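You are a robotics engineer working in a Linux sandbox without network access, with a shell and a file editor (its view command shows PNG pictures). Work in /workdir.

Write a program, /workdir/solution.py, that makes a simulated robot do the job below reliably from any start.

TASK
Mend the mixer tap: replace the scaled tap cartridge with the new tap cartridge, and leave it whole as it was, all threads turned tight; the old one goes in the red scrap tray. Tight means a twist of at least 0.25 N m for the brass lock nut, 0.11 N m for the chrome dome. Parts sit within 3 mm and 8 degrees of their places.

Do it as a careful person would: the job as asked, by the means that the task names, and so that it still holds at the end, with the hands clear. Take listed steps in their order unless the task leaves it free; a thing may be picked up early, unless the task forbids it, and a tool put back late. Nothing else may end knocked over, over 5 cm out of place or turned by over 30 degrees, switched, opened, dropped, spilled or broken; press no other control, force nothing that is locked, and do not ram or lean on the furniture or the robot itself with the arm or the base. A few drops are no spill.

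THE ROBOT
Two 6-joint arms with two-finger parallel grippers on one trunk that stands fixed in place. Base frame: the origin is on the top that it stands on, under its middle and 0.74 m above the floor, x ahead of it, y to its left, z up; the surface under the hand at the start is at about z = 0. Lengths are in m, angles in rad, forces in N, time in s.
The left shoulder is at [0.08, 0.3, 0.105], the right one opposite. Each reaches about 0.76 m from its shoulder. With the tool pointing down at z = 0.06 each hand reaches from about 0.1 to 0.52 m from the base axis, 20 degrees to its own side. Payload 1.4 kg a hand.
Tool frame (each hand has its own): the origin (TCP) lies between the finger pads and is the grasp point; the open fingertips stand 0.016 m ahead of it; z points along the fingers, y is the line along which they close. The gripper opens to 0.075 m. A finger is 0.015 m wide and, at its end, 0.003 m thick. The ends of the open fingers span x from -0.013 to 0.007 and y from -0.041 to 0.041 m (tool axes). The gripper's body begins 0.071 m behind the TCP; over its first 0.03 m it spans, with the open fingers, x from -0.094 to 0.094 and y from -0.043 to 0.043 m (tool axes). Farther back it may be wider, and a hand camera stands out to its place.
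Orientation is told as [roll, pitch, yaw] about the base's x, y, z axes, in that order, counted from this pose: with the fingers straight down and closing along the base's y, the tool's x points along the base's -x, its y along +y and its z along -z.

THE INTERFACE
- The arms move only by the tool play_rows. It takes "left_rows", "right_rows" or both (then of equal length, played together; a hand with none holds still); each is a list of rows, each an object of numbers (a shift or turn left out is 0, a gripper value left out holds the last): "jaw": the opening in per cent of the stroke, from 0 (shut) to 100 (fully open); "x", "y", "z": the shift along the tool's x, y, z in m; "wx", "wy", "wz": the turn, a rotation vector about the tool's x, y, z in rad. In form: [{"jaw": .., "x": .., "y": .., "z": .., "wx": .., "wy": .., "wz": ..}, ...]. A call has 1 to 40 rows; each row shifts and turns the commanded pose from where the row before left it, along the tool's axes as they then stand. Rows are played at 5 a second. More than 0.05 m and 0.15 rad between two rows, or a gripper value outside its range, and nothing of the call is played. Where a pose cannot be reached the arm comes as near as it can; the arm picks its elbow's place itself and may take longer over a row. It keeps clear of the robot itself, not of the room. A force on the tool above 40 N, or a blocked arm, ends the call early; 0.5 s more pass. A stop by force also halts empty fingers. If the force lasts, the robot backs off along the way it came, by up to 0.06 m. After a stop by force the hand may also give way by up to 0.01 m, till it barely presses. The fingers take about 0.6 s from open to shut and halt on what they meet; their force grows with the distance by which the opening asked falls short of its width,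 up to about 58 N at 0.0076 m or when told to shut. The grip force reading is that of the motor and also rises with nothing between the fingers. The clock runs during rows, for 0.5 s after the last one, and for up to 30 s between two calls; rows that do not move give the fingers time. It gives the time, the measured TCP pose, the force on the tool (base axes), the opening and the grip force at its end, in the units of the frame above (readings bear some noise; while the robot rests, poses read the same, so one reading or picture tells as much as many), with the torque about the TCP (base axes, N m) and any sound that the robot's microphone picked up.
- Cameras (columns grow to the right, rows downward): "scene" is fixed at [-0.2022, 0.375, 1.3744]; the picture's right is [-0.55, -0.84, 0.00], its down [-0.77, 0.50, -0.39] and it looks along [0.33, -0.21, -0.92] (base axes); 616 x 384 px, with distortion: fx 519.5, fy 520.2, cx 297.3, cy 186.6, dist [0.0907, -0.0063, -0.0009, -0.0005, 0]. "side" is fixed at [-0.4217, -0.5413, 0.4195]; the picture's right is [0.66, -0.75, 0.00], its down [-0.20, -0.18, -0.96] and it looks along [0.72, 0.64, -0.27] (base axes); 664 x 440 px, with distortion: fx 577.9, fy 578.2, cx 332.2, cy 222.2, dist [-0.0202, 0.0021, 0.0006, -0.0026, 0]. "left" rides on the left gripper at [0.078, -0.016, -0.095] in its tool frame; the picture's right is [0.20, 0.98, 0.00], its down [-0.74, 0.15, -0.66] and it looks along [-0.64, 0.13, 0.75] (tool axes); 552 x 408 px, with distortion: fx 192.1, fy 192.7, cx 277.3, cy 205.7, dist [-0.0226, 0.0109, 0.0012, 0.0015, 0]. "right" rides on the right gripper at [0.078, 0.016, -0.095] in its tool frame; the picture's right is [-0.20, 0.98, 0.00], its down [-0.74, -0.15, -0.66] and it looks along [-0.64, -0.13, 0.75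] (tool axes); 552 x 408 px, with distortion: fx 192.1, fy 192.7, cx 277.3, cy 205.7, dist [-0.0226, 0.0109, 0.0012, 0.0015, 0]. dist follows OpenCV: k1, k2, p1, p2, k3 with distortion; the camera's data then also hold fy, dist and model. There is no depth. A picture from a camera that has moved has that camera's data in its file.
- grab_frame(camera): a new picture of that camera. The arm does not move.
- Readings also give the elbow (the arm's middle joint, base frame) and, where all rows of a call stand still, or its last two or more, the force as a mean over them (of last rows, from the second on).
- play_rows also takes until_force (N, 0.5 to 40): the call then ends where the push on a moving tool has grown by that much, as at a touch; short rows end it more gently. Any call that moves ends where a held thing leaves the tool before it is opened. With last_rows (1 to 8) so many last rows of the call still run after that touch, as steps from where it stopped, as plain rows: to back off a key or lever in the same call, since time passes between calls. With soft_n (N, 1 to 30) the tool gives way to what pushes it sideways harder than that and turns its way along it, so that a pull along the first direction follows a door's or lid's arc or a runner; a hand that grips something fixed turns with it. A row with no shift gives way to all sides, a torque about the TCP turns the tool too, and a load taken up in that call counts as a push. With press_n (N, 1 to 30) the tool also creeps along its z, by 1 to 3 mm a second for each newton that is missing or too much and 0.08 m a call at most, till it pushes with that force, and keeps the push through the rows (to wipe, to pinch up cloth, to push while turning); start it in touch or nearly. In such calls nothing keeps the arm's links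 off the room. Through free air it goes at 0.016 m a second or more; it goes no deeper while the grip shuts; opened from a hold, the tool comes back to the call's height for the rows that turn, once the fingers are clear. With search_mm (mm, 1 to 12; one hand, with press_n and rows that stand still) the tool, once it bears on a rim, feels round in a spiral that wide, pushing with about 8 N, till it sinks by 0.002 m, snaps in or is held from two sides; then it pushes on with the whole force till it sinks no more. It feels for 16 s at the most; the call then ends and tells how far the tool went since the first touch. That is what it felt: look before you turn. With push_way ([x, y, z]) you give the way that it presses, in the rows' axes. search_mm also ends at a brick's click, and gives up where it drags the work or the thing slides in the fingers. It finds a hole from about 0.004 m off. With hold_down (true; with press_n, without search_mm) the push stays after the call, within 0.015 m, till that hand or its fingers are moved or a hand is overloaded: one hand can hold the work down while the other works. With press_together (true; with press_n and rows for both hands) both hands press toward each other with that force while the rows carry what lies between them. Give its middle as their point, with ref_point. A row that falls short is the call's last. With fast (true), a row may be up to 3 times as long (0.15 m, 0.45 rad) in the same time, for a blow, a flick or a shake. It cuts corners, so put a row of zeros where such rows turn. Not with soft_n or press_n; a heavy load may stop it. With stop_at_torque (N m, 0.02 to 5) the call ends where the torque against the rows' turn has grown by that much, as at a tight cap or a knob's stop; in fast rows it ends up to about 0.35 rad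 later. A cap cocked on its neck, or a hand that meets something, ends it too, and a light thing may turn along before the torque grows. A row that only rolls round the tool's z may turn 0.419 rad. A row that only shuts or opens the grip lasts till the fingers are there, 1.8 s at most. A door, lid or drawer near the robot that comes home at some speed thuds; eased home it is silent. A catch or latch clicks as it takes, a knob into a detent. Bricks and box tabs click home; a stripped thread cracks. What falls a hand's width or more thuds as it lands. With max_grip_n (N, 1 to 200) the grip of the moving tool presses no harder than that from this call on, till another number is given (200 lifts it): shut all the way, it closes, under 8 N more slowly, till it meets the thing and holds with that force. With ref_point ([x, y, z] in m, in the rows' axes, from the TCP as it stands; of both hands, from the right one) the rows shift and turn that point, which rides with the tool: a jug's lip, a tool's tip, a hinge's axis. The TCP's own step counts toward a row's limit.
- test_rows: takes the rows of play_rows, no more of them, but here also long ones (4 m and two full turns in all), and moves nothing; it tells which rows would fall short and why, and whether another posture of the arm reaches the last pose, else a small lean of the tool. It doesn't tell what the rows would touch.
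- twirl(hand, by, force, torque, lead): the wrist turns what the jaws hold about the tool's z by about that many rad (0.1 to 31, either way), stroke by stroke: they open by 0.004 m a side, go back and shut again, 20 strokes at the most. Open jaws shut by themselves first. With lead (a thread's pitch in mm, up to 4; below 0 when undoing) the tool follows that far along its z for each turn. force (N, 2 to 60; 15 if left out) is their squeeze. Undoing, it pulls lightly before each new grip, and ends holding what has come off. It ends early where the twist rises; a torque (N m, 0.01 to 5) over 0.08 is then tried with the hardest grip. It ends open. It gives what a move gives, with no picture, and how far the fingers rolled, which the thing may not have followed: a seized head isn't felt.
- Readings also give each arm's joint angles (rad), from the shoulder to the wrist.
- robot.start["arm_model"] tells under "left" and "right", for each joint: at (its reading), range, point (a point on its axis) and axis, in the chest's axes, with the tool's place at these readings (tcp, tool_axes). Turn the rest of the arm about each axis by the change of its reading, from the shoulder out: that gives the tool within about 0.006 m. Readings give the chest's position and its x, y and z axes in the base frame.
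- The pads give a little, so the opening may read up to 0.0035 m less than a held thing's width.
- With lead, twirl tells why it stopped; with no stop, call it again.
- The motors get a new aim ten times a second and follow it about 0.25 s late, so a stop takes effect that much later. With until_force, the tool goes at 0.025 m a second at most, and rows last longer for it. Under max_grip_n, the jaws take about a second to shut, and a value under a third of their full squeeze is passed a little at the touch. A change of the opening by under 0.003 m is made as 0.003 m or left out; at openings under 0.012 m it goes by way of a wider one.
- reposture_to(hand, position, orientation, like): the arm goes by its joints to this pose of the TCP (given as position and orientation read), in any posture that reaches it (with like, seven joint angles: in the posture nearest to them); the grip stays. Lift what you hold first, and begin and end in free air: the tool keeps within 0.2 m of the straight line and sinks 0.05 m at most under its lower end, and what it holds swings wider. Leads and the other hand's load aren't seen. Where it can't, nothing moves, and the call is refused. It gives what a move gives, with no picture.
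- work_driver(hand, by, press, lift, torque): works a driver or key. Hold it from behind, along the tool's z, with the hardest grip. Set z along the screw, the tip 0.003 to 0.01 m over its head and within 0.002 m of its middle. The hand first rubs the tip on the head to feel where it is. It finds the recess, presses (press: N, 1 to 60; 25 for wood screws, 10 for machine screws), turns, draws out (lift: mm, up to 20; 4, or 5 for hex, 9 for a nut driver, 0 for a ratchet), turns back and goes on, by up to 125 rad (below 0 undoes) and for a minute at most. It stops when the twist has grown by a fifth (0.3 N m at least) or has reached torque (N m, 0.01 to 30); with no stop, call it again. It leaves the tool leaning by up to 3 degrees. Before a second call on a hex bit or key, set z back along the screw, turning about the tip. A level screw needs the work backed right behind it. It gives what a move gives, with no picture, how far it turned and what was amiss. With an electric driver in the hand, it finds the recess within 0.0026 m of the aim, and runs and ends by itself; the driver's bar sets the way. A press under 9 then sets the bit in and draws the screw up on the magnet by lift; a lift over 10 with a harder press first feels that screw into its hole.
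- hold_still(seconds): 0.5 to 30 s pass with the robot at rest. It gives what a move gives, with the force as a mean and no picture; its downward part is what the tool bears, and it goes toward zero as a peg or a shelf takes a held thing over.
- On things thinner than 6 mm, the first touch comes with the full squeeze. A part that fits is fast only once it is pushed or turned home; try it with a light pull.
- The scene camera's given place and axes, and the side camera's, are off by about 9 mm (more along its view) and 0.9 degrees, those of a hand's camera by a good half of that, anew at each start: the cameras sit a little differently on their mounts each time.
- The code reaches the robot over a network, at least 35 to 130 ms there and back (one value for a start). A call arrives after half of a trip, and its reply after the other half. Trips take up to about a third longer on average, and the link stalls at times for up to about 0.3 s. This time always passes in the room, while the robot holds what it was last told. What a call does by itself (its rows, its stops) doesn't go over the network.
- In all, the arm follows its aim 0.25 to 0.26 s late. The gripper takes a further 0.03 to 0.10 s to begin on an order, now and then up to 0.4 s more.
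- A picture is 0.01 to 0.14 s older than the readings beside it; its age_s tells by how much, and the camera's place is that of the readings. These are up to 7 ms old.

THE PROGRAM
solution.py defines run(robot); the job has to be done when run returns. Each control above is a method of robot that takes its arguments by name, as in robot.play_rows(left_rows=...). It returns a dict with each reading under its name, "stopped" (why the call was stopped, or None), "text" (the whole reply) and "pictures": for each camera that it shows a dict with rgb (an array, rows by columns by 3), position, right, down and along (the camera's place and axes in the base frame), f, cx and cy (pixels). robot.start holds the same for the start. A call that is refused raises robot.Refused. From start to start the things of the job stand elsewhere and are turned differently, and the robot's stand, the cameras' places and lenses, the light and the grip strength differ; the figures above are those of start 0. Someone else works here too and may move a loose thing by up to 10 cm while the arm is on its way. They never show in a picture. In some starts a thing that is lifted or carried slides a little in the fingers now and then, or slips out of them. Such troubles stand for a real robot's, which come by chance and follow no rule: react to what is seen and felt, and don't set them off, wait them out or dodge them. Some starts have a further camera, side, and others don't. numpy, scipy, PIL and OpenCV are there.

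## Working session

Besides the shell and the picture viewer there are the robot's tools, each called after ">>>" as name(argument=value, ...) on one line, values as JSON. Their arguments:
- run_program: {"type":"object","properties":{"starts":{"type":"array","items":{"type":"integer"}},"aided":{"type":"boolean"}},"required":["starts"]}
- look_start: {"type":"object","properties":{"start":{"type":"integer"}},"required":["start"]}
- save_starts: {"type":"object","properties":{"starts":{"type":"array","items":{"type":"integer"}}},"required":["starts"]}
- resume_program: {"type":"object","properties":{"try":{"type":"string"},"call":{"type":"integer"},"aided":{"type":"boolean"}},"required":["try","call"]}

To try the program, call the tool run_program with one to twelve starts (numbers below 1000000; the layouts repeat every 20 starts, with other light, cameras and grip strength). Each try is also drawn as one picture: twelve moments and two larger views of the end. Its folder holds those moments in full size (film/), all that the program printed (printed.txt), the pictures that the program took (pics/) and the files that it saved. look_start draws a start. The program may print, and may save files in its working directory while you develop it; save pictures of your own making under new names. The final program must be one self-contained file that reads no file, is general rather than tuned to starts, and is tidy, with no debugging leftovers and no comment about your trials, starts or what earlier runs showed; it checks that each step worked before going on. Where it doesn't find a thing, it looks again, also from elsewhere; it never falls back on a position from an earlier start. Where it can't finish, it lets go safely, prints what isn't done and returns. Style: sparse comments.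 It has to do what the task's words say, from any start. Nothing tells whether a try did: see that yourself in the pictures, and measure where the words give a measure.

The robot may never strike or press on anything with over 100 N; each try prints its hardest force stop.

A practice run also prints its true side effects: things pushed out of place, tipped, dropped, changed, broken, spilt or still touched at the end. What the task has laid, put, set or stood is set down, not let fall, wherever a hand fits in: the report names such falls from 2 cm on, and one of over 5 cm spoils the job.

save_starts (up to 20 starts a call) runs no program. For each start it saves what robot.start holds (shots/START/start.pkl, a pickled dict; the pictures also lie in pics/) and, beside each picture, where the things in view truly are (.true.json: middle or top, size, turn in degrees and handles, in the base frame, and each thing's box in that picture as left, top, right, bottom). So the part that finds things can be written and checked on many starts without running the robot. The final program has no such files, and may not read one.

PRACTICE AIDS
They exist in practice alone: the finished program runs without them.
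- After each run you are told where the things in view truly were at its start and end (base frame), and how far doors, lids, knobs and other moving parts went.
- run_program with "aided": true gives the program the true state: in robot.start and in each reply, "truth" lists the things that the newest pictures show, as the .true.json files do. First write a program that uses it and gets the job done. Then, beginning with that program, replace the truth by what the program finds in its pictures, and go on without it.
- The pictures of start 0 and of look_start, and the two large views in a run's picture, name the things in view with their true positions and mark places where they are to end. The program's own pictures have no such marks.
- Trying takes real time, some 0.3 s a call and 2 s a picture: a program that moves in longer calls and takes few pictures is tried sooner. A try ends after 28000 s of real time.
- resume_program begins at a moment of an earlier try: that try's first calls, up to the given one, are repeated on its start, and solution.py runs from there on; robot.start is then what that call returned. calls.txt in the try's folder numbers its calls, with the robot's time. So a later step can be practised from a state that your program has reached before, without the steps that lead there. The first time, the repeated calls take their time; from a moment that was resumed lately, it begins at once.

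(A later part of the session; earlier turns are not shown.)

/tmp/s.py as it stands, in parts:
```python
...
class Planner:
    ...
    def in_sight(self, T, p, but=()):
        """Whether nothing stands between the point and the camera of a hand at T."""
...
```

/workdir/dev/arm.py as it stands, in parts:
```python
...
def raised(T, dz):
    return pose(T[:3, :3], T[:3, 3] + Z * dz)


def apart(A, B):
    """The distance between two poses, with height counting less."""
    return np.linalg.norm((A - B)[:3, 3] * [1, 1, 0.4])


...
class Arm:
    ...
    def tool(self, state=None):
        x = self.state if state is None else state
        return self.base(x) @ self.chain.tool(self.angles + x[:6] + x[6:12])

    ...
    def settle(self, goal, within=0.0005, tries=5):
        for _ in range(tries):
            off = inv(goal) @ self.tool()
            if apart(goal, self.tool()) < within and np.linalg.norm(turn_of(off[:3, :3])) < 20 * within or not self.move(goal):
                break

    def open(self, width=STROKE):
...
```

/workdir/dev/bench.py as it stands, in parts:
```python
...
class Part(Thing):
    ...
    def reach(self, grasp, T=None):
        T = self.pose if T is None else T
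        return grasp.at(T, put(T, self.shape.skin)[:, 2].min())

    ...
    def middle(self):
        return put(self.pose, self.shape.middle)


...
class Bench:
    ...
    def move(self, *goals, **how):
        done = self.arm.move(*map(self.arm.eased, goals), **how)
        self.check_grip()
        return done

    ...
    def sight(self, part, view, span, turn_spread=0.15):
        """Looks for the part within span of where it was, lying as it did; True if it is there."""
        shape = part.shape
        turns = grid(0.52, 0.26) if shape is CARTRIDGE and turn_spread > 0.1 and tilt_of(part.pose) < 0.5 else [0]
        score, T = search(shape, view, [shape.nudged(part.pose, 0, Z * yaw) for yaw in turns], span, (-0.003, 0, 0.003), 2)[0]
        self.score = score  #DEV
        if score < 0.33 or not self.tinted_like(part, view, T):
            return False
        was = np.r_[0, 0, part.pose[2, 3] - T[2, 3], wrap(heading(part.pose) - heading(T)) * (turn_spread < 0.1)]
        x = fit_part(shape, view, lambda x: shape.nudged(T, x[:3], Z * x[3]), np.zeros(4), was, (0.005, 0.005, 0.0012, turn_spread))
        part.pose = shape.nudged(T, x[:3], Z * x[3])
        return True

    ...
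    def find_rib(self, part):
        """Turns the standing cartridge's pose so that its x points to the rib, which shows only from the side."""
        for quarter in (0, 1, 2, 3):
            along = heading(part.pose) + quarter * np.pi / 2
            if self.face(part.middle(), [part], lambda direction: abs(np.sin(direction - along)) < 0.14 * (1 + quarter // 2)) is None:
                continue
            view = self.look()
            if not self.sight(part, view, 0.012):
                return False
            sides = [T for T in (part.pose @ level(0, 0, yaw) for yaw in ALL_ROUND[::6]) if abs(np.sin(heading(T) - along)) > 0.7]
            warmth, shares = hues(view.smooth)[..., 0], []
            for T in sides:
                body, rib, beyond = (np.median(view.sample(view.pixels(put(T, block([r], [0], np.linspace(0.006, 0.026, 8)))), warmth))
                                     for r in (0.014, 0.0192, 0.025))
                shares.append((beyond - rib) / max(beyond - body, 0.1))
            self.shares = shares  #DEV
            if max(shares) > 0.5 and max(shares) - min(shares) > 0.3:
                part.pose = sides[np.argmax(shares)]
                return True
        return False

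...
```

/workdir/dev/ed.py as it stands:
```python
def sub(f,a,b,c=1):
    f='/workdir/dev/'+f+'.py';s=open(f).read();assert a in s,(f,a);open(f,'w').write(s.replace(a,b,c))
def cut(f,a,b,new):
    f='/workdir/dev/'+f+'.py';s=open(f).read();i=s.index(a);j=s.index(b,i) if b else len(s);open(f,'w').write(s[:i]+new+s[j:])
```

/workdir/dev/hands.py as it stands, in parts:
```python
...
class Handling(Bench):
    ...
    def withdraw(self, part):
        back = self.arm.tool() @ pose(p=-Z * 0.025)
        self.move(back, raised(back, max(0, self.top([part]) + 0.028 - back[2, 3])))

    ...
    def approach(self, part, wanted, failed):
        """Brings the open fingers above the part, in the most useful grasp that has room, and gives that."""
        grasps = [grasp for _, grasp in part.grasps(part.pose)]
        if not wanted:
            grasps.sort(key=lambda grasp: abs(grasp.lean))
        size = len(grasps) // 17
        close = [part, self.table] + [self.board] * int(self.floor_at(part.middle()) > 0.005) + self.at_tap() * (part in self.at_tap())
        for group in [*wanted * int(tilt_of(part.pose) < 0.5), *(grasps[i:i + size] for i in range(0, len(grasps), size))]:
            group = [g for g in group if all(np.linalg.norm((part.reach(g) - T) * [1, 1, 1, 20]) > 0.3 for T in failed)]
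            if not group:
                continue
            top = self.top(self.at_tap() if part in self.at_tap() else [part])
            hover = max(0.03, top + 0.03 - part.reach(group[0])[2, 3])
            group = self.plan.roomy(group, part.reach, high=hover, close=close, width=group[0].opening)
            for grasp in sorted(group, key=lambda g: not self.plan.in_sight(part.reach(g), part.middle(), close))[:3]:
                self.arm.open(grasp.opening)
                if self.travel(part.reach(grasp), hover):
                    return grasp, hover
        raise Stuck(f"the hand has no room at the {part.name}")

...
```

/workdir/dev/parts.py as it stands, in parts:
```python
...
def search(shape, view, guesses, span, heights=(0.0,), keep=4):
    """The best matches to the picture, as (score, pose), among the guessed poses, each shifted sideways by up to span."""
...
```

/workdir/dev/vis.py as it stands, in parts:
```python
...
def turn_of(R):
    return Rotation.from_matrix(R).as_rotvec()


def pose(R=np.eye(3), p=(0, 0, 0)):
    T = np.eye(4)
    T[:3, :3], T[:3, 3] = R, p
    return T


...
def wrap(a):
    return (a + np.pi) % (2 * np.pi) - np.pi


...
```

```bash
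cd /workdir; dev/lg 036_start152 . 170 | awk '$1>=116 && $1<=126 || $1>=246 && $1<=268'; echo; dev/lg 036_start99 . 170 | awk '$1>=192 && $1<=219'
```

```text
116 park/travel t233.5 p[119.6 48.3 35.3] tilt[0.4 0.3] yaw29.9 off [0.3 0 0.2] F [0.7 0.3 0.2] Mz 0.02 w 0.0468 g 38.4
117 set_down/check_hold LOOK 51 p[121.3 49.9 35.6] tilt[0.7 0.6] yaw29.7 shift [1.7 1.7 0.3]
117 -> check_hold lock nut True 0.53 hold p[-3.4 0 18.5] tilt[-0.1 -0] yaw1.4 at p[124.5 51.8 17.2] tilt[-0.6 -0.6]^ yaw28.3 true[123.4 51 18] tilt0 yaw-74
118 set_down/sink t234.8 p[120.5 48.5 25.6] tilt[0.2 -0.2] yaw29.7 off [-0.5 -0.2 0.8] F [-0.9 -0.2 0.1] Mz 0.01 w 0.0468 g 37.9
119 set_down/sink t236 p[120.5 48.8 17.2] tilt[0.2 -0.2] yaw29.7 off [-0.6 -0.5 -0.8] F [-1.4 0.4 0.9] Mz -0.03 w 0.0468 g 37.7
120 set_down/sink t237.2 p[120.4 48.9 16.8] tilt[0.1 -0.2] yaw29.8 off [-0.5 -0.6 -8.7] F [0.4 -0.8 9.6] Mz -0.07 w 0.0468 g 37.1
120 -> sink lock nut -0.0018
121 park/set_down t238 p[119.9 48.7 17.2] tilt[0.1 -0.2] yaw29.8 off [0 -0.4 -1.5] F [-0.4 0.4 -0.7] Mz 0.01 w 0.0468 g 37.6
122 let_go/open t239.2 p[119.8 48.8 17.4] tilt[0 -0.1] yaw29.8 off [0.1 -0.6 -1.7] F [0 0.7 -0.9] Mz 0.01 w 0.0668 g 0
123 set_down/withdraw t240.3 p[119.5 49 51.2] tilt[0 -0.5] yaw29.8 off [0.3 -0.2 -0.8] F [0.1 -1.1 -1.2] Mz 0.04 w 0.0668 g 0
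123 == attempt t240.3 cpu7
123 == pull_out scaled t240.3 cpu7
124 come_down/open t241.4 p[119.8 49.5 51.9] tilt[-0 -0.1] yaw29.7 off [-0 -0.6 -1.5] F [0.5 -0.7 -0.8] Mz 0 w 0.0338 g 0
126 come_down/travel t246.4 p[-1.3 -0.8 148.7] tilt[-0.4 0.1] yaw90 off [1.3 -0.2 -0.7] F [-0.3 0.1 0.6] Mz -0.01 w 0.0338 g 0.1
246 leave/withdraw t366.3 p[0.5 1.1 148.7] tilt[-1.1 -0.2] yaw90 off [-0.5 -0.3 -0.7] F [-0.4 -1.8 -1.3] Mz -0.04 w 0.0281 g 0.2
247 leave/seated LOOK 175 p[0.6 0.9 148.8] tilt[-1.1 -0.2] yaw90 shift [0.1 -0.2 0.1]
247 -> seated new True [0.5886 0.001] true[-0.7 0.6 56] tilt1 yaw0
247 == attempt t366.3 cpu20
247 == screw_on lock nut t366.3 cpu20
247 == fetch lock nut t366.3 cpu20
248 locate/open t367.6 p[0.7 1.3 148.9] tilt[-1.2 -0.2] yaw90.2 off [-0.7 -0.4 -0.9] F [-0.4 -0.1 -0.1] Mz -0.01 w 0.0749 g 0
250 face/travel t371.6 p[124.6 20.7 106.1] tilt[-0.1 0] yaw60.4 off [1.6 1.9 -1.1] F [-1.8 1 1.2] Mz -0.01 w 0.0749 g 0
251 fetch/locate LOOK 86 p[123.8 21.9 106.6] tilt[-0.2 0.3] yaw60.5 shift [-0.8 1.2 0.5]
251 -> sight lock nut False 0.7 p[122.9 50.3 0] tilt[0 0]^ yaw28.4 true[122.5 49 0] tilt0 yaw-74
251 == hunt lock nut t371.6 cpu20
253 face/travel t373.4 p[136.4 9.7 104.3] tilt[-0 0.2] yaw59.8 off [-0.2 0.2 0.7] F [0.5 -0.1 0.4] Mz -0.02 w 0.0749 g 0.1
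254 hunt/lookouts LOOK 82 p[136.1 9.7 104.6] tilt[-0 0.2] yaw59.7 shift [-0.3 -0 0.3]
256 face/travel t379.9 p[225.1 -89.9 105.3] tilt[0.4 -0.1] yaw30.2 off [-0.3 1 -0.3] F [0.1 1 -0.3] Mz -0.01 w 0.0749 g 0.1
257 hunt/study LOOK 0 p[224.8 -90.9 104.8] tilt[0.3 -0.4] yaw30.1 shift [-0.3 -1 -0.5]
259 face/travel t383.6 p[258.8 -80.5 104.7] tilt[-0.3 -0.1] yaw104.2 off [-1 -0.1 0.3] F [-1.3 -0.7 -0.8] Mz -0.02 w 0.0749 g 0.1
260 hunt/study LOOK 51 p[258.3 -78 105.9] tilt[-0 0.4] yaw104.3 shift [-0.5 2.5 1.2]
262 face/travel t389.9 p[207.8 -57.8 106] tilt[0.2 0.3] yaw-44.6 off [0.5 -1.3 -1] F [1.3 0.1 0.7] Mz 0.01 w 0.0749 g 0.1
263 hunt/study LOOK 0 p[207 -59.9 104.2] tilt[-0.2 -0.2] yaw-44.7 shift [-0.7 -2.1 -1.8]
263 -> study lock nut True 0.45 p[209.2 -89 21.4] tilt[73.9 -2.2]> yaw83 unseen
263 -> hunt lock nut p[209.2 -89 21.4] tilt[73.9 -2.2]> yaw83 unseen
265 approach/travel t394.9 p[222.8 -91 79.6] tilt[-33.9 3.3] yaw-2.6 off [-0.8 1.5 0.9] F [-0.7 1.1 0.1] Mz 0.01 w 0.0749 g 0.1
265 -> approach lock nut 0.048 [270 38] 0.0493
266 fetch/pick LOOK 0 p[222.7 -91.1 79.5] tilt[-33.9 3.3] yaw-2.6 shift [-0.1 -0.1 -0]
266 -> sight lock nut False 0.07 p[209.2 -89 21.4] tilt[73.9 -2.2]> yaw83 true[122.5 49 0] tilt0 yaw-74
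267 pick/withdraw t396.2 p[237 -93.4 98.6] tilt[-23.5 8] yaw-1.3 off [-0.4 0.8 1.6] F [-0.2 1.2 -0.9] Mz -0.02 w 0.0749 g 0.1
267 -> pick lock nut False
267 == hunt lock nut t396.2 cpu25

192 hunt/study LOOK 87 p[-70.5 193.6 101.7] tilt[-0 -0.5] yaw-46.3 shift [0.1 -2.1 -0.9]
192 -> study new True 0.57 p[-88.7 165.4 1] tilt[0 0]^ yaw42.6 true[-88.9 165 0] tilt0 yaw-48
192 -> hunt new p[-88.7 165.4 1] tilt[0 0]^ yaw42.6 true[-88.9 165 0] tilt0 yaw-48
192 == press_in new t305.1 cpu17
192 == fetch new t305.1 cpu18
194 face/travel t311.6 p[-105.3 152 104.8] tilt[0.3 -0.1] yaw0 off [-1.6 0.7 0.2] F [1.1 -0.8 -0.4] Mz 0.02 w 0.075 g 0.1
195 fetch/locate LOOK 123 p[-105.5 152.4 103.7] tilt[0.2 -0.1] yaw-0 shift [-0.1 0.4 -1.1]
195 -> sight new True 0.53 p[-89.1 165.8 0.7] tilt[0 0]^ yaw40.2 true[-88.9 165 0] tilt0 yaw-48
197 face/travel t314.3 p[-91.6 143.6 105] tilt[0 -0.1] yaw44.6 off [-1.4 0.4 0] F [0 -0.6 -0.2] Mz -0.02 w 0.075 g 0
198 fetch/find_rib LOOK 193 p[-91.2 143.7 104.5] tilt[0 -0.1] yaw44.5 shift [0.4 0.1 -0.4]
198 -> sight new True 0.54 p[-89.4 165.7 0.9] tilt[0 0]^ yaw40.7 true[-88.9 165 0] tilt0 yaw-48
198 -> find_rib new True [0.2029 0.6841] p[-89.4 165.7 0.9] tilt[0 0]^ yaw-49.3 true[-88.9 165 0] tilt0 yaw-48
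199 approach/open t315.8 p[-91.5 144.3 104.7] tilt[-0.2 0.1] yaw44.7 off [-1.5 -0.3 0.3] F [-0.1 -1.7 -1.2] Mz -0.02 w 0.0344 g 0
201 approach/travel t317.4 p[-90.8 165.2 96.6] tilt[0.1 0.2] yaw40.9 off [0.7 -0.1 -0.1] F [-0.4 0 -0.2] Mz 0.06 w 0.0344 g 0
201 -> approach new 0.008 [90 0] 0.03
202 fetch/pick LOOK 172 p[-91.2 164.7 96.9] tilt[-0.1 0.2] yaw41 shift [-0.4 -0.5 0.3]
202 -> sight new True 0.57 p[-89.6 165.8 0.3] tilt[0 0]^ yaw-49.4 true[-88.9 165 0] tilt0 yaw-48
203 settle/settle t318.8 p[-90.7 165.1 65.8] tilt[-0.1 -0.1] yaw40.6 off [0.3 0 -0] F [-0.1 0.6 1.6] Mz 0.01 w 0.0344 g 0.1
204 fetch/pick LOOK 136 p[-91 165.5 65.5] tilt[-0.1 -0] yaw40.7 shift [-0.3 0.4 -0.3]
204 -> sight new True 0.68 p[-88.6 166.3 -1] tilt[0 0]^ yaw-49.2 true[-88.9 165 0] tilt0 yaw-48
205 settle/settle t319.7 p[-89.6 164.5 63.7] tilt[-0.2 -0.1] yaw41.1 off [0.3 1.2 0.8] F [-0.3 1.1 0.8] Mz -0.04 w 0.0344 g 0
206 settle/settle t320.5 p[-89.2 165.2 63.3] tilt[-0.1 -0.1] yaw40.9 off [-0.1 0.4 1.2] F [0.7 -0.6 -0.8] Mz 0.02 w 0.0344 g 0.1
207 fetch/pick LOOK 134 p[-89.6 165.1 63] tilt[-0.1 -0.2] yaw41 shift [-0.3 -0.1 -0.3]
207 -> sight new True 0.64 p[-88.1 166.8 -2.1] tilt[0 0]^ yaw-49.4 true[-88.9 165 0] tilt0 yaw-48
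208 settle/settle t321.5 p[-88 167.3 64.6] tilt[-0.1 0.2] yaw40.8 off [-0.9 -1.2 -1.2] F [-0.7 -2.2 -1.4] Mz 0 w 0.0344 g 0.1
209 settle/settle t322.5 p[-88.9 167.5 64.7] tilt[0.3 0.1] yaw40.4 off [-0 -1.4 -1.2] F [0.3 0.1 -0.1] Mz 0.05 w 0.0344 g 0.1
210 settle/settle t323.3 p[-88.5 167.2 64.6] tilt[0.2 0.2] yaw40.3 off [-0.4 -1.1 -1.1] F [0.3 1.5 0.9] Mz 0 w 0.0344 g 0.1
211 settle/settle t324.1 p[-89 164.8 62.2] tilt[-0.1 -0.2] yaw40.7 off [0.1 1.4 1.2] F [0.7 1.2 1.3] Mz 0 w 0.0344 g 0.1
212 settle/settle t324.9 p[-89.2 165 62.4] tilt[-0.1 -0.2] yaw40.4 off [0.3 1.1 1] F [0.6 0.1 -1] Mz 0.03 w 0.0344 g 0
213 fetch/pick LOOK 135 p[-88.6 164.8 62.5] tilt[0 -0.3] yaw40.4 shift [0.6 -0.2 0.1]
213 -> sight new True 0.69 p[-87.6 167.2 -2.8] tilt[0 0]^ yaw-49.5 true[-88.9 165 0] tilt0 yaw-48
214 settle/settle t325.9 p[-87.7 168.1 63] tilt[0 0.3] yaw40.4 off [-0.7 -1.5 -0.4] F [0.1 -2.5 -0.8] Mz -0.01 w 0.0344 g 0.1
215 settle/settle t326.7 p[-88.8 166.1 62.7] tilt[-0 -0.2] yaw40.7 off [0.4 0.4 -0] F [0 0.9 0] Mz 0 w 0.0344 g 0.1
216 take/grip t328.1 p[-89.2 164.4 61.4] tilt[-0.2 -0.4] yaw40.7 off [0.8 2.2 1.3] F [-1.7 1.1 -0.9] Mz -0.02 w 0.0227 g 44.2
217 take/open t329.1 p[-89.5 164.1 60.6] tilt[-0.2 -0.5] yaw40.7 off [1.1 2.5 2.1] F [-0.3 1.3 -0.4] Mz -0.01 w 0.0336 g 0.1
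218 pick/withdraw t330.5 p[-90.2 162.9 89.5] tilt[-0.3 -0.6] yaw41 off [0.8 1.4 -0.3] F [-0.3 -0.7 -0.6] Mz -0.02 w 0.0336 g 0.1
218 -> pick new False
218 == hunt new t330.5 cpu18
219 hunt/open t332 p[-90.3 163.2 89.3] tilt[-0.3 -0.6] yaw40.8 off [0.9 1.2 -0.1] F [0 -1 -1] Mz -0.03 w 0.075 g 0.1
```

```bash
cd /workdir; grep -h -- '-> find_rib' runs/03[3-6]*/log.txt | python -c "
import sys,re
for l in sys.stdin:
    sh=re.search(r'(True|False) \[(.*?)\]',l);y=re.findall(r'yaw(-?[\d.]+)',l)
    if len(y)<2: continue
    e=(float(y[0])-float(y[1])+180)%360-180
    print(sh[1],sorted(round(float(x),2) for x in sh[2].split(',') if x),round(e),end=' | ')
"; echo; dev/lg 036_start99 '==|->|!' 150 | awk '$1>=267 && $1<=420' | grep -v 'sight\|sink'; dev/lg 036_start129 '==|->|!' 150 | awk '$1>=184 && $1<=350' | grep -v 'sight\|sink\|check_hold'
```

```text
True [0.07, 1.08] -4 | True [0.18, 1.52] -9 | True [0.22, 0.77] -9 | True [0.16, 0.97] 1 | True [0.11, 1.2] -5 | True [0.11, 1.06] 2 | True [0.1, 0.96] -2 | True [0.26, 0.92] -3 | True [0.21, 0.89] -2 | True [0.11, 1.39] 3 | True [0.14, 1.15] 0 | True [0.18, 1.09] -1 | True [0.19, 1.59] -1 | True [0.2, 0.83] -2 | True [0.21, 0.96] -3 | True [0.09, 1.07] 5 | True [0.27, 1.06] -1 | True [0.24, 1.01] -2 | True [0.19, 1.12] -1 | True [0.15, 0.57] 91 | True [0.05, 1.21] 4 | True [0.14, 1.24] -10 | True [0.16, 0.56] 85 | True [0.28, 0.9] 4 | True [0.19, 0.93] 0 | True [0.13, 0.92] -4 | True [0.18, 0.71] -10 | True [0.22, 0.71] 2 | True [0.2, 1.07] -3 | True [0.18, 0.96] -3 | True [0.27, 0.99] -2 | True [0.15, 0.8] -3 | True [0.09, 0.99] 3 | True [0.09, 1.12] -3 | True [0.19, 0.97] -3 | True [0.02, 0.96] 3 | True [0.2, 0.68] -1 | True [0.25, 0.75] 0 | True [0.83, 1.16] 175 | True [0.35, 0.87] -6 | 
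267 -> study new True 0.63 p[52.4 -249.5 0] tilt[0 0]^ yaw0.8 true[52.1 -248 0] tilt0 yaw178
267 -> hunt new p[52.4 -249.5 0] tilt[0 0]^ yaw0.8 true[52.1 -248 0] tilt0 yaw178
267 == press_in new t402.4 cpu36
267 == fetch new t402.4 cpu36
276 -> find_rib new True [1.1554 0.8334] p[46.8 -250.9 -0.4] tilt[0 0]^ yaw-6.6 true[52.1 -248 0] tilt0 yaw178
279 -> approach new 0.008 [270 0] 0.03
287 -> pick new True
288 -> check_hold new True 0.44 hold p[-1.2 0 67] tilt[1.8 0] yaw-90 at p[48.4 -251.9 15.7] tilt[-0 2.1]^ yaw-6.9 true[52 -248.1 18] tilt1 yaw174
288 == offer t421.3 cpu37
291 -> check_hold new True 0.45 hold p[-0.9 0 66.5] tilt[1.7 0] yaw-90 at p[3.7 0.5 96.6] tilt[-3.5 -1.5]^ yaw-0.1 true[1.7 1 95] tilt4 yaw-179
299 -> check_hold new True 0.47 hold p[-1 0 66.3] tilt[2 0] yaw-90 at p[-0.1 -0.1 83.7] tilt[-0.1 0.4]^ yaw-0.1 true[-0.2 1.4 84] tilt0 yaw-180
327 -> check_hold new True 0.47 hold p[-0.9 0 65.3] tilt[2.3 0] yaw-90 at p[-0.1 0.2 83.1] tilt[-0 0.8]^ yaw0.5 true[-0.2 1.4 82] tilt0 yaw-179
339 -> check_hold new True 0.46 hold p[-0.4 0 64.4] tilt[2.3 0] yaw-90 at p[0.8 0.1 84.8] tilt[-0.2 -0.4]^ yaw0.2 true[1.5 0 83] tilt1 yaw-179
362 -> check_hold new True 0.46 hold p[-1 0 65.5] tilt[2.3 0] yaw-90 at p[1.1 -0.1 82.2] tilt[0.1 0]^ yaw-3 true[1.5 -0.1 81] tilt1 yaw177
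368 -> check_hold new True 0.46 hold p[-0.5 0 64.4] tilt[2.4 0] yaw-90 at p[2.4 0.3 85.6] tilt[-0.1 0]^ yaw0.4 true[2.7 0.8 84] tilt1 yaw-179
395 -> check_hold new True 0.47 hold p[-1 0 64.6] tilt[2.7 0] yaw-90 at p[1 1.1 82.7] tilt[-0.1 0.6]^ yaw-0.2 true[0.9 2.2 81] tilt1 yaw-180
405 !!SETBACK the new doesn't go on
405 == park t509.9 cpu40
408 -> check_hold new True 0.44 hold p[-0.6 0 64.5] tilt[2.8 0] yaw-90 at p[-54.1 -265.2 19.3] tilt[-0.7 -0.6]^ yaw-90 true[-54.7 -263.9 15] tilt3 yaw
414 == press_in new t524.4 cpu40
414 == fetch new t524.4 cpu40
184 -> study new True 0.68 p[67.3 125.3 -1] tilt[0 0]^ yaw-1.4 true[66.5 124.9 0] tilt0 yaw-179
184 -> hunt new p[67.3 125.3 -1] tilt[0 0]^ yaw-1.4 true[66.5 124.9 0] tilt0 yaw-179
187 -> find_rib new True [0.1469 0.5733] p[68.1 125.3 -0.5] tilt[0 0]^ yaw-87.6 true[66.5 124.9 0] tilt0 yaw-179
190 -> approach new 0.008 [180 0] 0.03
198 -> pick new True
199 == offer t310.3 cpu18
318 !!SETBACK the new doesn't go on
318 == park t397.8 cpu20
327 == press_in new t408.7 cpu21
327 == fetch new t408.7 cpu21
334 -> find_rib new True [0.0483 1.2067] p[113.4 -66.3 -1.5] tilt[0 0]^ yaw-116.4 true[112.1 -65.2 0] tilt0 yaw-120
337 -> approach new 0.008 [90 0] 0.03
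343 -> pick new True
344 == offer t425.6 cpu21
```

```bash
cd /workdir/dev; python - <<'E'
from ed import *
sub('bench',"if max(shares) > 0.5 and max(shares) - min(shares) > 0.3:","if max(shares) > 0.66 and min(shares) < 0.42:")
sub('bench',"""        was = np.r_[0, 0, part.pose[2, 3] - T[2, 3], wrap(""","""        sunk = min(0, put(part.pose, shape.skin)[:, 2].min())
        was = np.r_[0, 0, part.pose[2, 3] - sunk - T[2, 3], wrap(""")
sub('arm',"""        for _ in range(tries):
            off = inv(goal) @ self.tool()
            if apart(goal, self.tool()) < within and np.linalg.norm(turn_of(off[:3, :3])) < 20 * within or not self.move(goal):
                break
""","""        \"\"\"Comes to rest at the goal. Where something is in the way, that isn't taken for the joints' lag.\"\"\"
        lag = self.lag
        for _ in range(tries):
            off = inv(goal) @ self.tool()
            if apart(goal, self.tool()) < within and np.linalg.norm(turn_of(off[:3, :3])) < 20 * within or not self.move(goal):
                return
        if apart(goal, self.tool()) > within + 0.0012:
            self.lag = lag
""")
sub('hands',"""        back = self.arm.tool() @ pose(p=-Z * 0.025)
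""","""        back = self.arm.tool() @ pose(p=-Z * (0.045 if abs(self.arm.tool()[2, 1]) > 0.5 else 0.025))
""")
sub('hands',"""key=lambda g: not self.plan.in_sight(part.reach(g), part.middle(), close))[:3]:""",
"""key=lambda g: -sum(self.plan.in_sight(raised(part.reach(g), z), part.middle(), [part, self.table, self.board] + near) for z in (0, hover)))[:3]:""")
E
cd ..; dev/lg 036_start121 . 175 | awk '$1>=525 && $1<=637' | grep -v 'face/travel\|study LOOK\|lookouts LOOK'
```

```text
525 -> study lever True 0.64 p[97.3 173.2 24] tilt[2.3 -0] yaw111.2 true[117.8 120.4 0] tilt180 yaw113
525 -> hunt lever p[97.3 173.2 24] tilt[2.3 -0] yaw111.2 true[117.8 120.4 0] tilt180 yaw113
525 == press_in lever t705.8 cpu37
525 == fetch lever t705.8 cpu37
528 fetch/locate LOOK 86 p[119.1 194.6 102.2] tilt[-0.2 -0.4] yaw-179.9 shift [-0.4 0.2 -1]
528 -> sight lever True 0.66 p[94 172.6 20.5] tilt[2.3 0] yaw111.3 true[117.8 120.4 0] tilt180 yaw113
529 approach/open t710.8 p[118.9 194.3 103.7] tilt[-0.1 -0] yaw-179.9 off [0.1 0.4 1.3] F [1.3 2.4 0.4] Mz -0.03 w 0.0678 g 0
531 approach/travel t714.4 p[98.5 168.5 53.3] tilt[-28.1 22.9] yaw141.2 off [0.2 0.7 -1.9] F [-0.8 -0.5 0.9] Mz -0.01 w 0.0678 g 0.1
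531 -> approach lever 0.042 [210 -38] 0.0407
532 fetch/pick LOOK 53 p[100.7 168.8 57.1] tilt[-27.9 23.2] yaw141.4 shift [2.2 0.3 3.8]
532 -> sight lever True 0.5 p[97.6 173.8 26.1] tilt[2.3 0] yaw112.1 true[117.8 120.4 0] tilt180 yaw113
533 settle/settle t715.7 p[101.4 170.5 19.2] tilt[-29.1 22.3] yaw142 off [0.9 -0 -3] F [-1.6 -1.9 2.3] Mz -0.06 w 0.0676 g 0
534 settle/settle t716.5 p[101.3 170.5 19.3] tilt[-29.4 22.3] yaw142.1 off [1 -0 -3.1] F [-0.6 -0.4 4.7] Mz 0.02 w 0.0676 g 0.1
535 settle/settle t717.3 p[101 170.5 19] tilt[-29.5 22.2] yaw142.2 off [1.4 -0 -2.8] F [0.4 -1.4 6.6] Mz -0.07 w 0.0676 g 0
536 settle/settle t718.1 p[100.1 170.7 18.9] tilt[-29.5 22.2] yaw142.3 off [2.2 -0.2 -2.7] F [-0.5 -2 7.5] Mz -0.1 w 0.0676 g 0.1
537 settle/settle t719 p[100.6 170.6 18.8] tilt[-29.4 22.2] yaw142.2 off [1.8 -0.1 -2.6] F [-1.1 -1.9 8] Mz -0.04 w 0.0676 g 0.1
538 fetch/pick LOOK 0 p[100.2 170.3 18.2] tilt[-29.4 22.1] yaw142.1 shift [-0.4 -0.3 -0.6]
538 -> sight lever True 0.57 p[94.8 173.7 25.2] tilt[2.3 0.1] yaw112.8 true[117.8 120.4 0] tilt180 yaw113
539 settle/settle t719.9 p[99.3 170.4 17.9] tilt[-29.6 21.9] yaw142.7 off [0.3 0 -2.6] F [-0.9 -3.6 7.3] Mz -0.1 w 0.0676 g 0
540 settle/settle t720.7 p[99.3 170.4 17.9] tilt[-29.5 22] yaw142.6 off [0.2 0 -2.6] F [-0.6 -3.7 7.2] Mz -0.05 w 0.0676 g 0.1
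541 settle/settle t721.5 p[99.6 170.3 17.6] tilt[-29.4 21.9] yaw142.7 off [0 0.1 -2.3] F [-0.9 -3.9 8.4] Mz -0.09 w 0.0674 g 0.1
542 settle/settle t722.3 p[99.4 170.4 17.5] tilt[-29.4 21.9] yaw142.7 off [0.1 0 -2.2] F [0 -3.1 9.2] Mz -0.08 w 0.0674 g 0.1
543 settle/settle t723.1 p[99.5 170.4 17.4] tilt[-29.4 21.9] yaw142.8 off [0 -0 -2.1] F [0 -4.2 10.9] Mz -0.12 w 0.0674 g 0.1
544 fetch/pick LOOK 32 p[99.9 170.7 17.6] tilt[-29.4 22] yaw142.5 shift [0.4 0.3 0.1]
544 -> sight lever True 0.56 p[94 174.2 24.7] tilt[2.3 0.1] yaw112.8 true[117.8 120.4 0] tilt180 yaw113
545 settle/settle t724.1 p[99.9 170.8 17.3] tilt[-29.4 21.9] yaw142.5 off [-1.1 0.1 -2.4] F [-0.7 -5 13.4] Mz -0.13 w 0.0672 g 0
546 settle/settle t724.9 p[99.8 170.9 17.2] tilt[-29.2 22.1] yaw142.4 off [-1 0.1 -2.4] F [0.1 -5 12.7] Mz -0.12 w 0.0672 g 0.1
547 settle/settle t725.7 p[99.8 170.8 17.3] tilt[-29.4 22] yaw142.8 off [-1 0.2 -2.4] F [-0.2 -3.6 11.8] Mz -0.11 w 0.0674 g 0.1
548 settle/settle t726.5 p[99.5 170.9 17.1] tilt[-29 22] yaw142.5 off [-0.7 0.1 -2.2] F [-0.4 -6.1 13] Mz -0.12 w 0.0672 g 0
549 settle/settle t727.3 p[99 170.8 17.2] tilt[-29.2 22] yaw142.7 off [-0.2 0.2 -2.3] F [-0.7 -5.8 12.5] Mz -0.23 w 0.0672 g 0
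550 fetch/pick LOOK 35 p[99.2 170.6 17] tilt[-29.1 22] yaw142.5 shift [0.2 -0.2 -0.2]
550 -> sight lever True 0.55 p[93.5 174 24.3] tilt[2.3 0.1] yaw112.8 true[117.8 120.4 0] tilt180 yaw113
551 settle/settle t728.3 p[99.5 170.6 16.7] tilt[-29 21.9] yaw142.5 off [-1.2 0.2 -2.3] F [0.5 -5.9 14.2] Mz -0.18 w 0.0672 g 0.1
552 settle/settle t729.1 p[99 170.8 17] tilt[-29.1 21.9] yaw142.6 off [-0.7 0 -2.5] F [1.5 -5.5 14.4] Mz -0.07 w 0.0672 g 0
553 settle/settle t729.9 p[99 170.8 16.9] tilt[-29.1 21.9] yaw142.6 off [-0.7 0 -2.4] F [1.6 -6.1 15.4] Mz -0.09 w 0.0672 g 0
554 settle/settle t730.7 p[98.9 170.7 16.9] tilt[-29.1 22] yaw142.6 off [-0.6 0 -2.4] F [0.5 -6.7 15.4] Mz -0.14 w 0.0672 g 0.2
555 settle/settle t731.5 p[98.9 170.6 16.8] tilt[-29.1 21.8] yaw142.7 off [-0.7 0.1 -2.4] F [1 -7 15] Mz -0.11 w 0.0672 g 0.1
556 take/grip t733.3 p[98.4 171 16.8] tilt[-29.3 21.9] yaw142.9 off [-0.2 -0.3 -2.3] F [0.9 -4.7 12] Mz -0.03 w 0.0408 g 40.6
557 fetch/pick t734.3 p[93.7 166.8 19.6] tilt[-28.9 20.1] yaw143.9 off [4.7 4.2 17.2] F [-1.2 -1.3 -0.7] Mz -0.02 w 0.0408 g 40.3
557 -> pick lever True
558 !!MOVED tap lever [0.24 0.039 0.014] [0.234 0.036 0.015] -172 -171 178
558 fetch/check_hold LOOK 42 p[97.7 166.3 20.7] tilt[-28.7 20.3] yaw144 shift [4 -0.5 1]
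558 -> check_hold lever False 0.47 hold p[-10.4 0 -2.4] tilt[36.7 -0]^ yaw25.3 at p[92.1 170.4 28.8] tilt[0.2 -0.3] yaw113.4 true[113.3 116.1 0] tilt178 yaw114
558 == park t734.3 cpu38
560 park/travel t742.3 p[65.9 131.6 28] tilt[-35.6 18] yaw-29.9 off [1.9 5.2 19.9] F [0.4 -0.5 2.3] Mz -0.01 w 0.0408 g 40.7
561 !!MOVED tap lever [0.234 0.036 0.015] [0.198 0.053 0.046] -171 40 101
561 set_down/check_hold LOOK 78 p[61.9 131.4 25.6] tilt[-36.1 17.3] yaw-29.4 shift [-4 -0.2 -2.5]
561 -> check_hold lever False 0.4 hold p[-11 0 -2.4] tilt[35.5 -0]^ yaw26.4 at p[70.3 126.4 20.1] tilt[-58.5 28]> yaw-37.5 true[39.2 165.6 -9] tilt101 yaw-35
562 set_down/sink t744.8 p[67.1 134.9 25.3] tilt[-37.1 20.1] yaw-29.9 off [0.8 1.9 -8.9] F [-2 -4.9 11.8] Mz -0.64 w 0.0408 g 40.4
562 -> sink lever -0.0053
563 park/set_down t745.6 p[69.5 135.9 27.9] tilt[-36.6 20] yaw-30 off [-1.7 0.9 -3.3] F [0.3 0.3 -1.8] Mz 0 w 0.0408 g 40.7
564 let_go/open t746.6 p[69.9 137.2 27.8] tilt[-36.4 20.1] yaw-30 off [-2.1 -0.5 -3.3] F [-0.7 -0.6 -0.9] Mz 0.02 w 0.0608 g 0.6
565 set_down/withdraw t748.6 p[86.4 130.3 117.3] tilt[-36.1 20.6] yaw-29.7 off [-1.7 -1.7 -1.4] F [-0.5 0.5 0] Mz -0.01 w 0.0608 g 0.2
565 == hunt lever t748.6 cpu38
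566 hunt/open t749.6 p[86.2 130.1 118.4] tilt[-36 20.7] yaw-29.8 off [-1.5 -1.5 -2.5] F [0.2 -0.2 -1.7] Mz 0 w 0.0748 g 0.1
569 !!MOVED tap lever [0.198 0.053 0.046] [0.24 0.069 0.017] 40 -152 90
578 -> study lever True 0.46 p[105.1 292.3 16.7] tilt[67.6 -22.4]> yaw-22.4 true[118.4 154.7 -11] tilt90 yaw133
578 -> hunt lever p[105.1 292.3 16.7] tilt[67.6 -22.4]> yaw-22.4 true[118.4 154.7 -11] tilt90 yaw133
579 approach/open t792.6 p[86 247.4 107.1] tilt[0.3 4.9] yaw0.4 off [2 5.1 -2.1] F [-0.2 -0.7 -0.8] Mz 0 w 0.0528 g 0.1
581 approach/travel t796.7 p[116.5 288.9 72.1] tilt[14.2 36.1] yaw67.2 off [-2 -9.3 -4.7] F [-0.9 -1.2 1] Mz 0 w 0.0528 g 0.1
581 -> approach lever 0.027 [0 -38] 0.0419
582 fetch/pick LOOK 0 p[118.2 288.3 71.8] tilt[14.4 36] yaw67 shift [1.7 -0.7 -0.4]
582 -> sight lever False 0.25 p[105.1 292.3 16.7] tilt[67.6 -22.4]> yaw-22.4 true[118.4 154.7 -11] tilt90 yaw133
583 pick/withdraw t798.1 p[111.4 269.1 89.3] tilt[14.1 34.9] yaw67.2 off [0.6 4.5 1.7] F [0.6 3.3 0.3] Mz 0.01 w 0.0528 g 0
583 -> pick lever False
583 == hunt lever t798.1 cpu60
584 hunt/open t799.2 p[111.1 266.8 88.2] tilt[14.1 34.6] yaw67.1 off [0.9 6.8 2.8] F [0.9 1.5 1.4] Mz -0.01 w 0.0748 g 0.1
596 -> study lever True 0.5 p[87.4 148.1 18.7] tilt[-42.5 47.5]> yaw132.5 true[118.4 154.7 -11] tilt90 yaw133
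596 -> hunt lever p[87.4 148.1 18.7] tilt[-42.5 47.5]> yaw132.5 true[118.4 154.7 -11] tilt90 yaw133
597 approach/open t840.4 p[106.2 141.3 103.2] tilt[-0.6 -0.4] yaw104.4 off [-0.6 -0.5 1.8] F [-1.1 -2 -1.3] Mz -0.01 w 0.0528 g 0
599 approach/travel t843.4 p[80 157.1 67.4] tilt[0.3 0] yaw42.8 off [-2.5 0.4 2.1] F [0.6 1.4 1.1] Mz -0.01 w 0.0528 g 0.1
599 -> approach lever 0.027 [0 0] 0.0387
600 fetch/pick LOOK 47 p[78 156.8 67.2] tilt[0.1 -0.1] yaw43.3 shift [-2 -0.3 -0.2]
600 -> sight lever True 0.65 p[90.4 147.8 18.1] tilt[-42.6 47.4]> yaw132.6 true[118.4 154.7 -11] tilt90 yaw133
601 settle/settle t844.9 p[79.6 157.7 31] tilt[-0.3 0.1] yaw42.6 off [1 -0.6 -0.9] F [0.2 2 0.9] Mz 0.02 w 0.0528 g 0
602 settle/settle t845.7 p[81.4 156.6 28.8] tilt[0 -0.1] yaw42.4 off [-0.9 0.5 1.4] F [0.2 0.2 -0.5] Mz 0.01 w 0.0528 g 0
603 settle/settle t846.5 p[79.2 155.3 29.5] tilt[-0.1 -0.4] yaw42.7 off [1.3 1.8 0.7] F [-0.2 -0.5 -1.3] Mz 0.01 w 0.0528 g 0
604 settle/settle t847.3 p[82.2 159.1 31.2] tilt[0.1 0.6] yaw42.5 off [-1.7 -2 -1] F [0.6 0 -0.8] Mz 0 w 0.0528 g 0
605 settle/settle t848.1 p[79.7 157.2 31.3] tilt[0 0.2] yaw42.6 off [0.8 -0.1 -1.2] F [-0.3 1.2 -0.2] Mz -0.01 w 0.0528 g 0
606 fetch/pick LOOK 37 p[81.5 158.1 32.1] tilt[0 0.4] yaw42.4 shift [1.8 0.9 0.7]
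606 -> sight lever True 0.6 p[90.1 148.6 20.1] tilt[-43 47]> yaw133 true[118.4 154.7 -11] tilt90 yaw133
607 settle/settle t849.1 p[81 157.6 32.9] tilt[-0 0.2] yaw42.9 off [-0.9 0.2 -0.9] F [-2.7 -4 -0.9] Mz -0.02 w 0.0528 g 0
608 settle/settle t849.9 p[81 158.3 32.4] tilt[-0 0.2] yaw42.9 off [-0.9 -0.6 -0.4] F [-0.5 -2.2 -0.5] Mz -0.01 w 0.0528 g 0.1
609 settle/settle t850.7 p[79.9 158.6 32] tilt[-0.1 0.1] yaw42.8 off [0.2 -0.8 0] F [1.3 0.7 0.8] Mz 0 w 0.0528 g 0
610 fetch/pick LOOK 38 p[80.4 158.2 31.9] tilt[-0.1 -0] yaw42.8 shift [0.4 -0.4 -0.2]
610 -> sight lever True 0.58 p[90.6 148.9 19.6] tilt[-42.9 47.1]> yaw132.9 true[118.4 154.7 -11] tilt90 yaw133
611 take/grip t852.7 p[80.1 157.7 31.3] tilt[0.2 -0.2] yaw42.9 off [0 0.1 0.7] F [0.4 -0.5 -0.1] Mz 0.03 w 0.0268 g 41.3
612 fetch/pick t853.7 p[80.6 157.9 48.5] tilt[0.3 -0.7] yaw42.9 off [-0.5 -0.2 2.8] F [0.4 0.2 -1.8] Mz 0.01 w 0.0268 g 42
612 -> pick lever True
613 fetch/check_hold LOOK 43 p[80.2 158.2 47.5] tilt[0.3 -0.7] yaw42.9 shift [-0.4 0.3 -1]
613 -> check_hold lever False 0.17 hold p[-1.7 -13.5 11.8] tilt[-0 90]> yaw-90 at p[90.6 149.3 35.9] tilt[-42.9 47.1]> yaw137.1 true[120.7 156.4 5] tilt90 yaw137
613 == park t853.7 cpu83
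615 park/travel t858.4 p[71.4 128.8 43.6] tilt[-43.6 23.2] yaw60 off [0.9 3.4 4.5] F [-0.8 -1.2 0] Mz -0.04 w 0.0268 g 41.9
616 !!MOVED tap lever [0.241 0.069 0.033] [0.211 0.057 0.035] -148 146 37
616 set_down/check_hold LOOK 60 p[69.4 128.2 43.2] tilt[-43.5 22.8] yaw60.4 shift [-2 -0.6 -0.4]
616 -> check_hold lever False 0.13 hold p[-1.7 -13.5 11.8] tilt[-0 90]> yaw-90 at p[69.3 130.1 25.3] tilt[-32.2 17.6]^ yaw71.8 true[64.7 129.5 7] tilt37 yaw71
617 set_down/sink t860 p[72.7 132.1 32] tilt[-44.2 23.9] yaw60.7 off [-0.3 0.1 1.7] F [-0.7 -0.3 -1.1] Mz 0.01 w 0.0268 g 41.6
618 set_down/sink t861.2 p[71.6 132.4 27.4] tilt[-44.9 24.1] yaw59.9 off [0.7 -0.1 -4.4] F [-1.7 -1.4 2.8] Mz -0.03 w 0.0268 g 42.1
619 set_down/sink t862.2 p[71 132.7 27] tilt[-45.5 24.3] yaw59.5 off [1.3 -0.5 -8.3] F [0.4 -1.2 2.4] Mz 0.05 w 0.0268 g 41.6
619 -> sink lever -0.0026
620 park/set_down t863 p[70.8 133.1 32.5] tilt[-45.3 24.5] yaw60.5 off [1.5 -0.9 -6] F [0.6 0.6 -1.9] Mz -0.02 w 0.0268 g 41.9
621 let_go/open t864 p[71.7 133.9 35.1] tilt[-44.9 24.8] yaw61.3 off [0.7 -1.7 -8.7] F [-0.9 0.3 -1.3] Mz 0.01 w 0.0348 g 0.3
622 set_down/withdraw t865.4 p[89.4 125.8 82.3] tilt[-45.2 25.5] yaw63 off [-0.1 -2.4 -7.3] F [1.5 1.1 -0.2] Mz -0.03 w 0.0348 g 0.1
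622 == hunt lever t865.4 cpu83
623 hunt/open t866.4 p[89.6 126.3 83.1] tilt[-45.2 25.5] yaw63.3 off [-0.3 -2.8 -8.1] F [-0.4 0.2 -1.7] Mz 0 w 0.0748 g 0.1
626 !!MOVED tap lever [0.211 0.057 0.035] [0.208 0.073 0.017] 146 -142 90
635 -> study lever True 0.47 p[114.8 286.5 17.4] tilt[-17.5 -67.9]> yaw-37.8 true[89.7 154 -11] tilt90 yaw143
635 -> hunt lever p[114.8 286.5 17.4] tilt[-17.5 -67.9]> yaw-37.8 true[89.7 154 -11] tilt90 yaw143
635 == give_up t905.2 cpu106
637 clear/travel t912.5 p[208.9 87.6 141.4] tilt[0.7 0.2] yaw59.9 off [-1.4 -0.4 -1.4] F [1.5 1 0.3] Mz -0.03 w 0.0748 g 0.1
637 == END t912.5 cpu106
```

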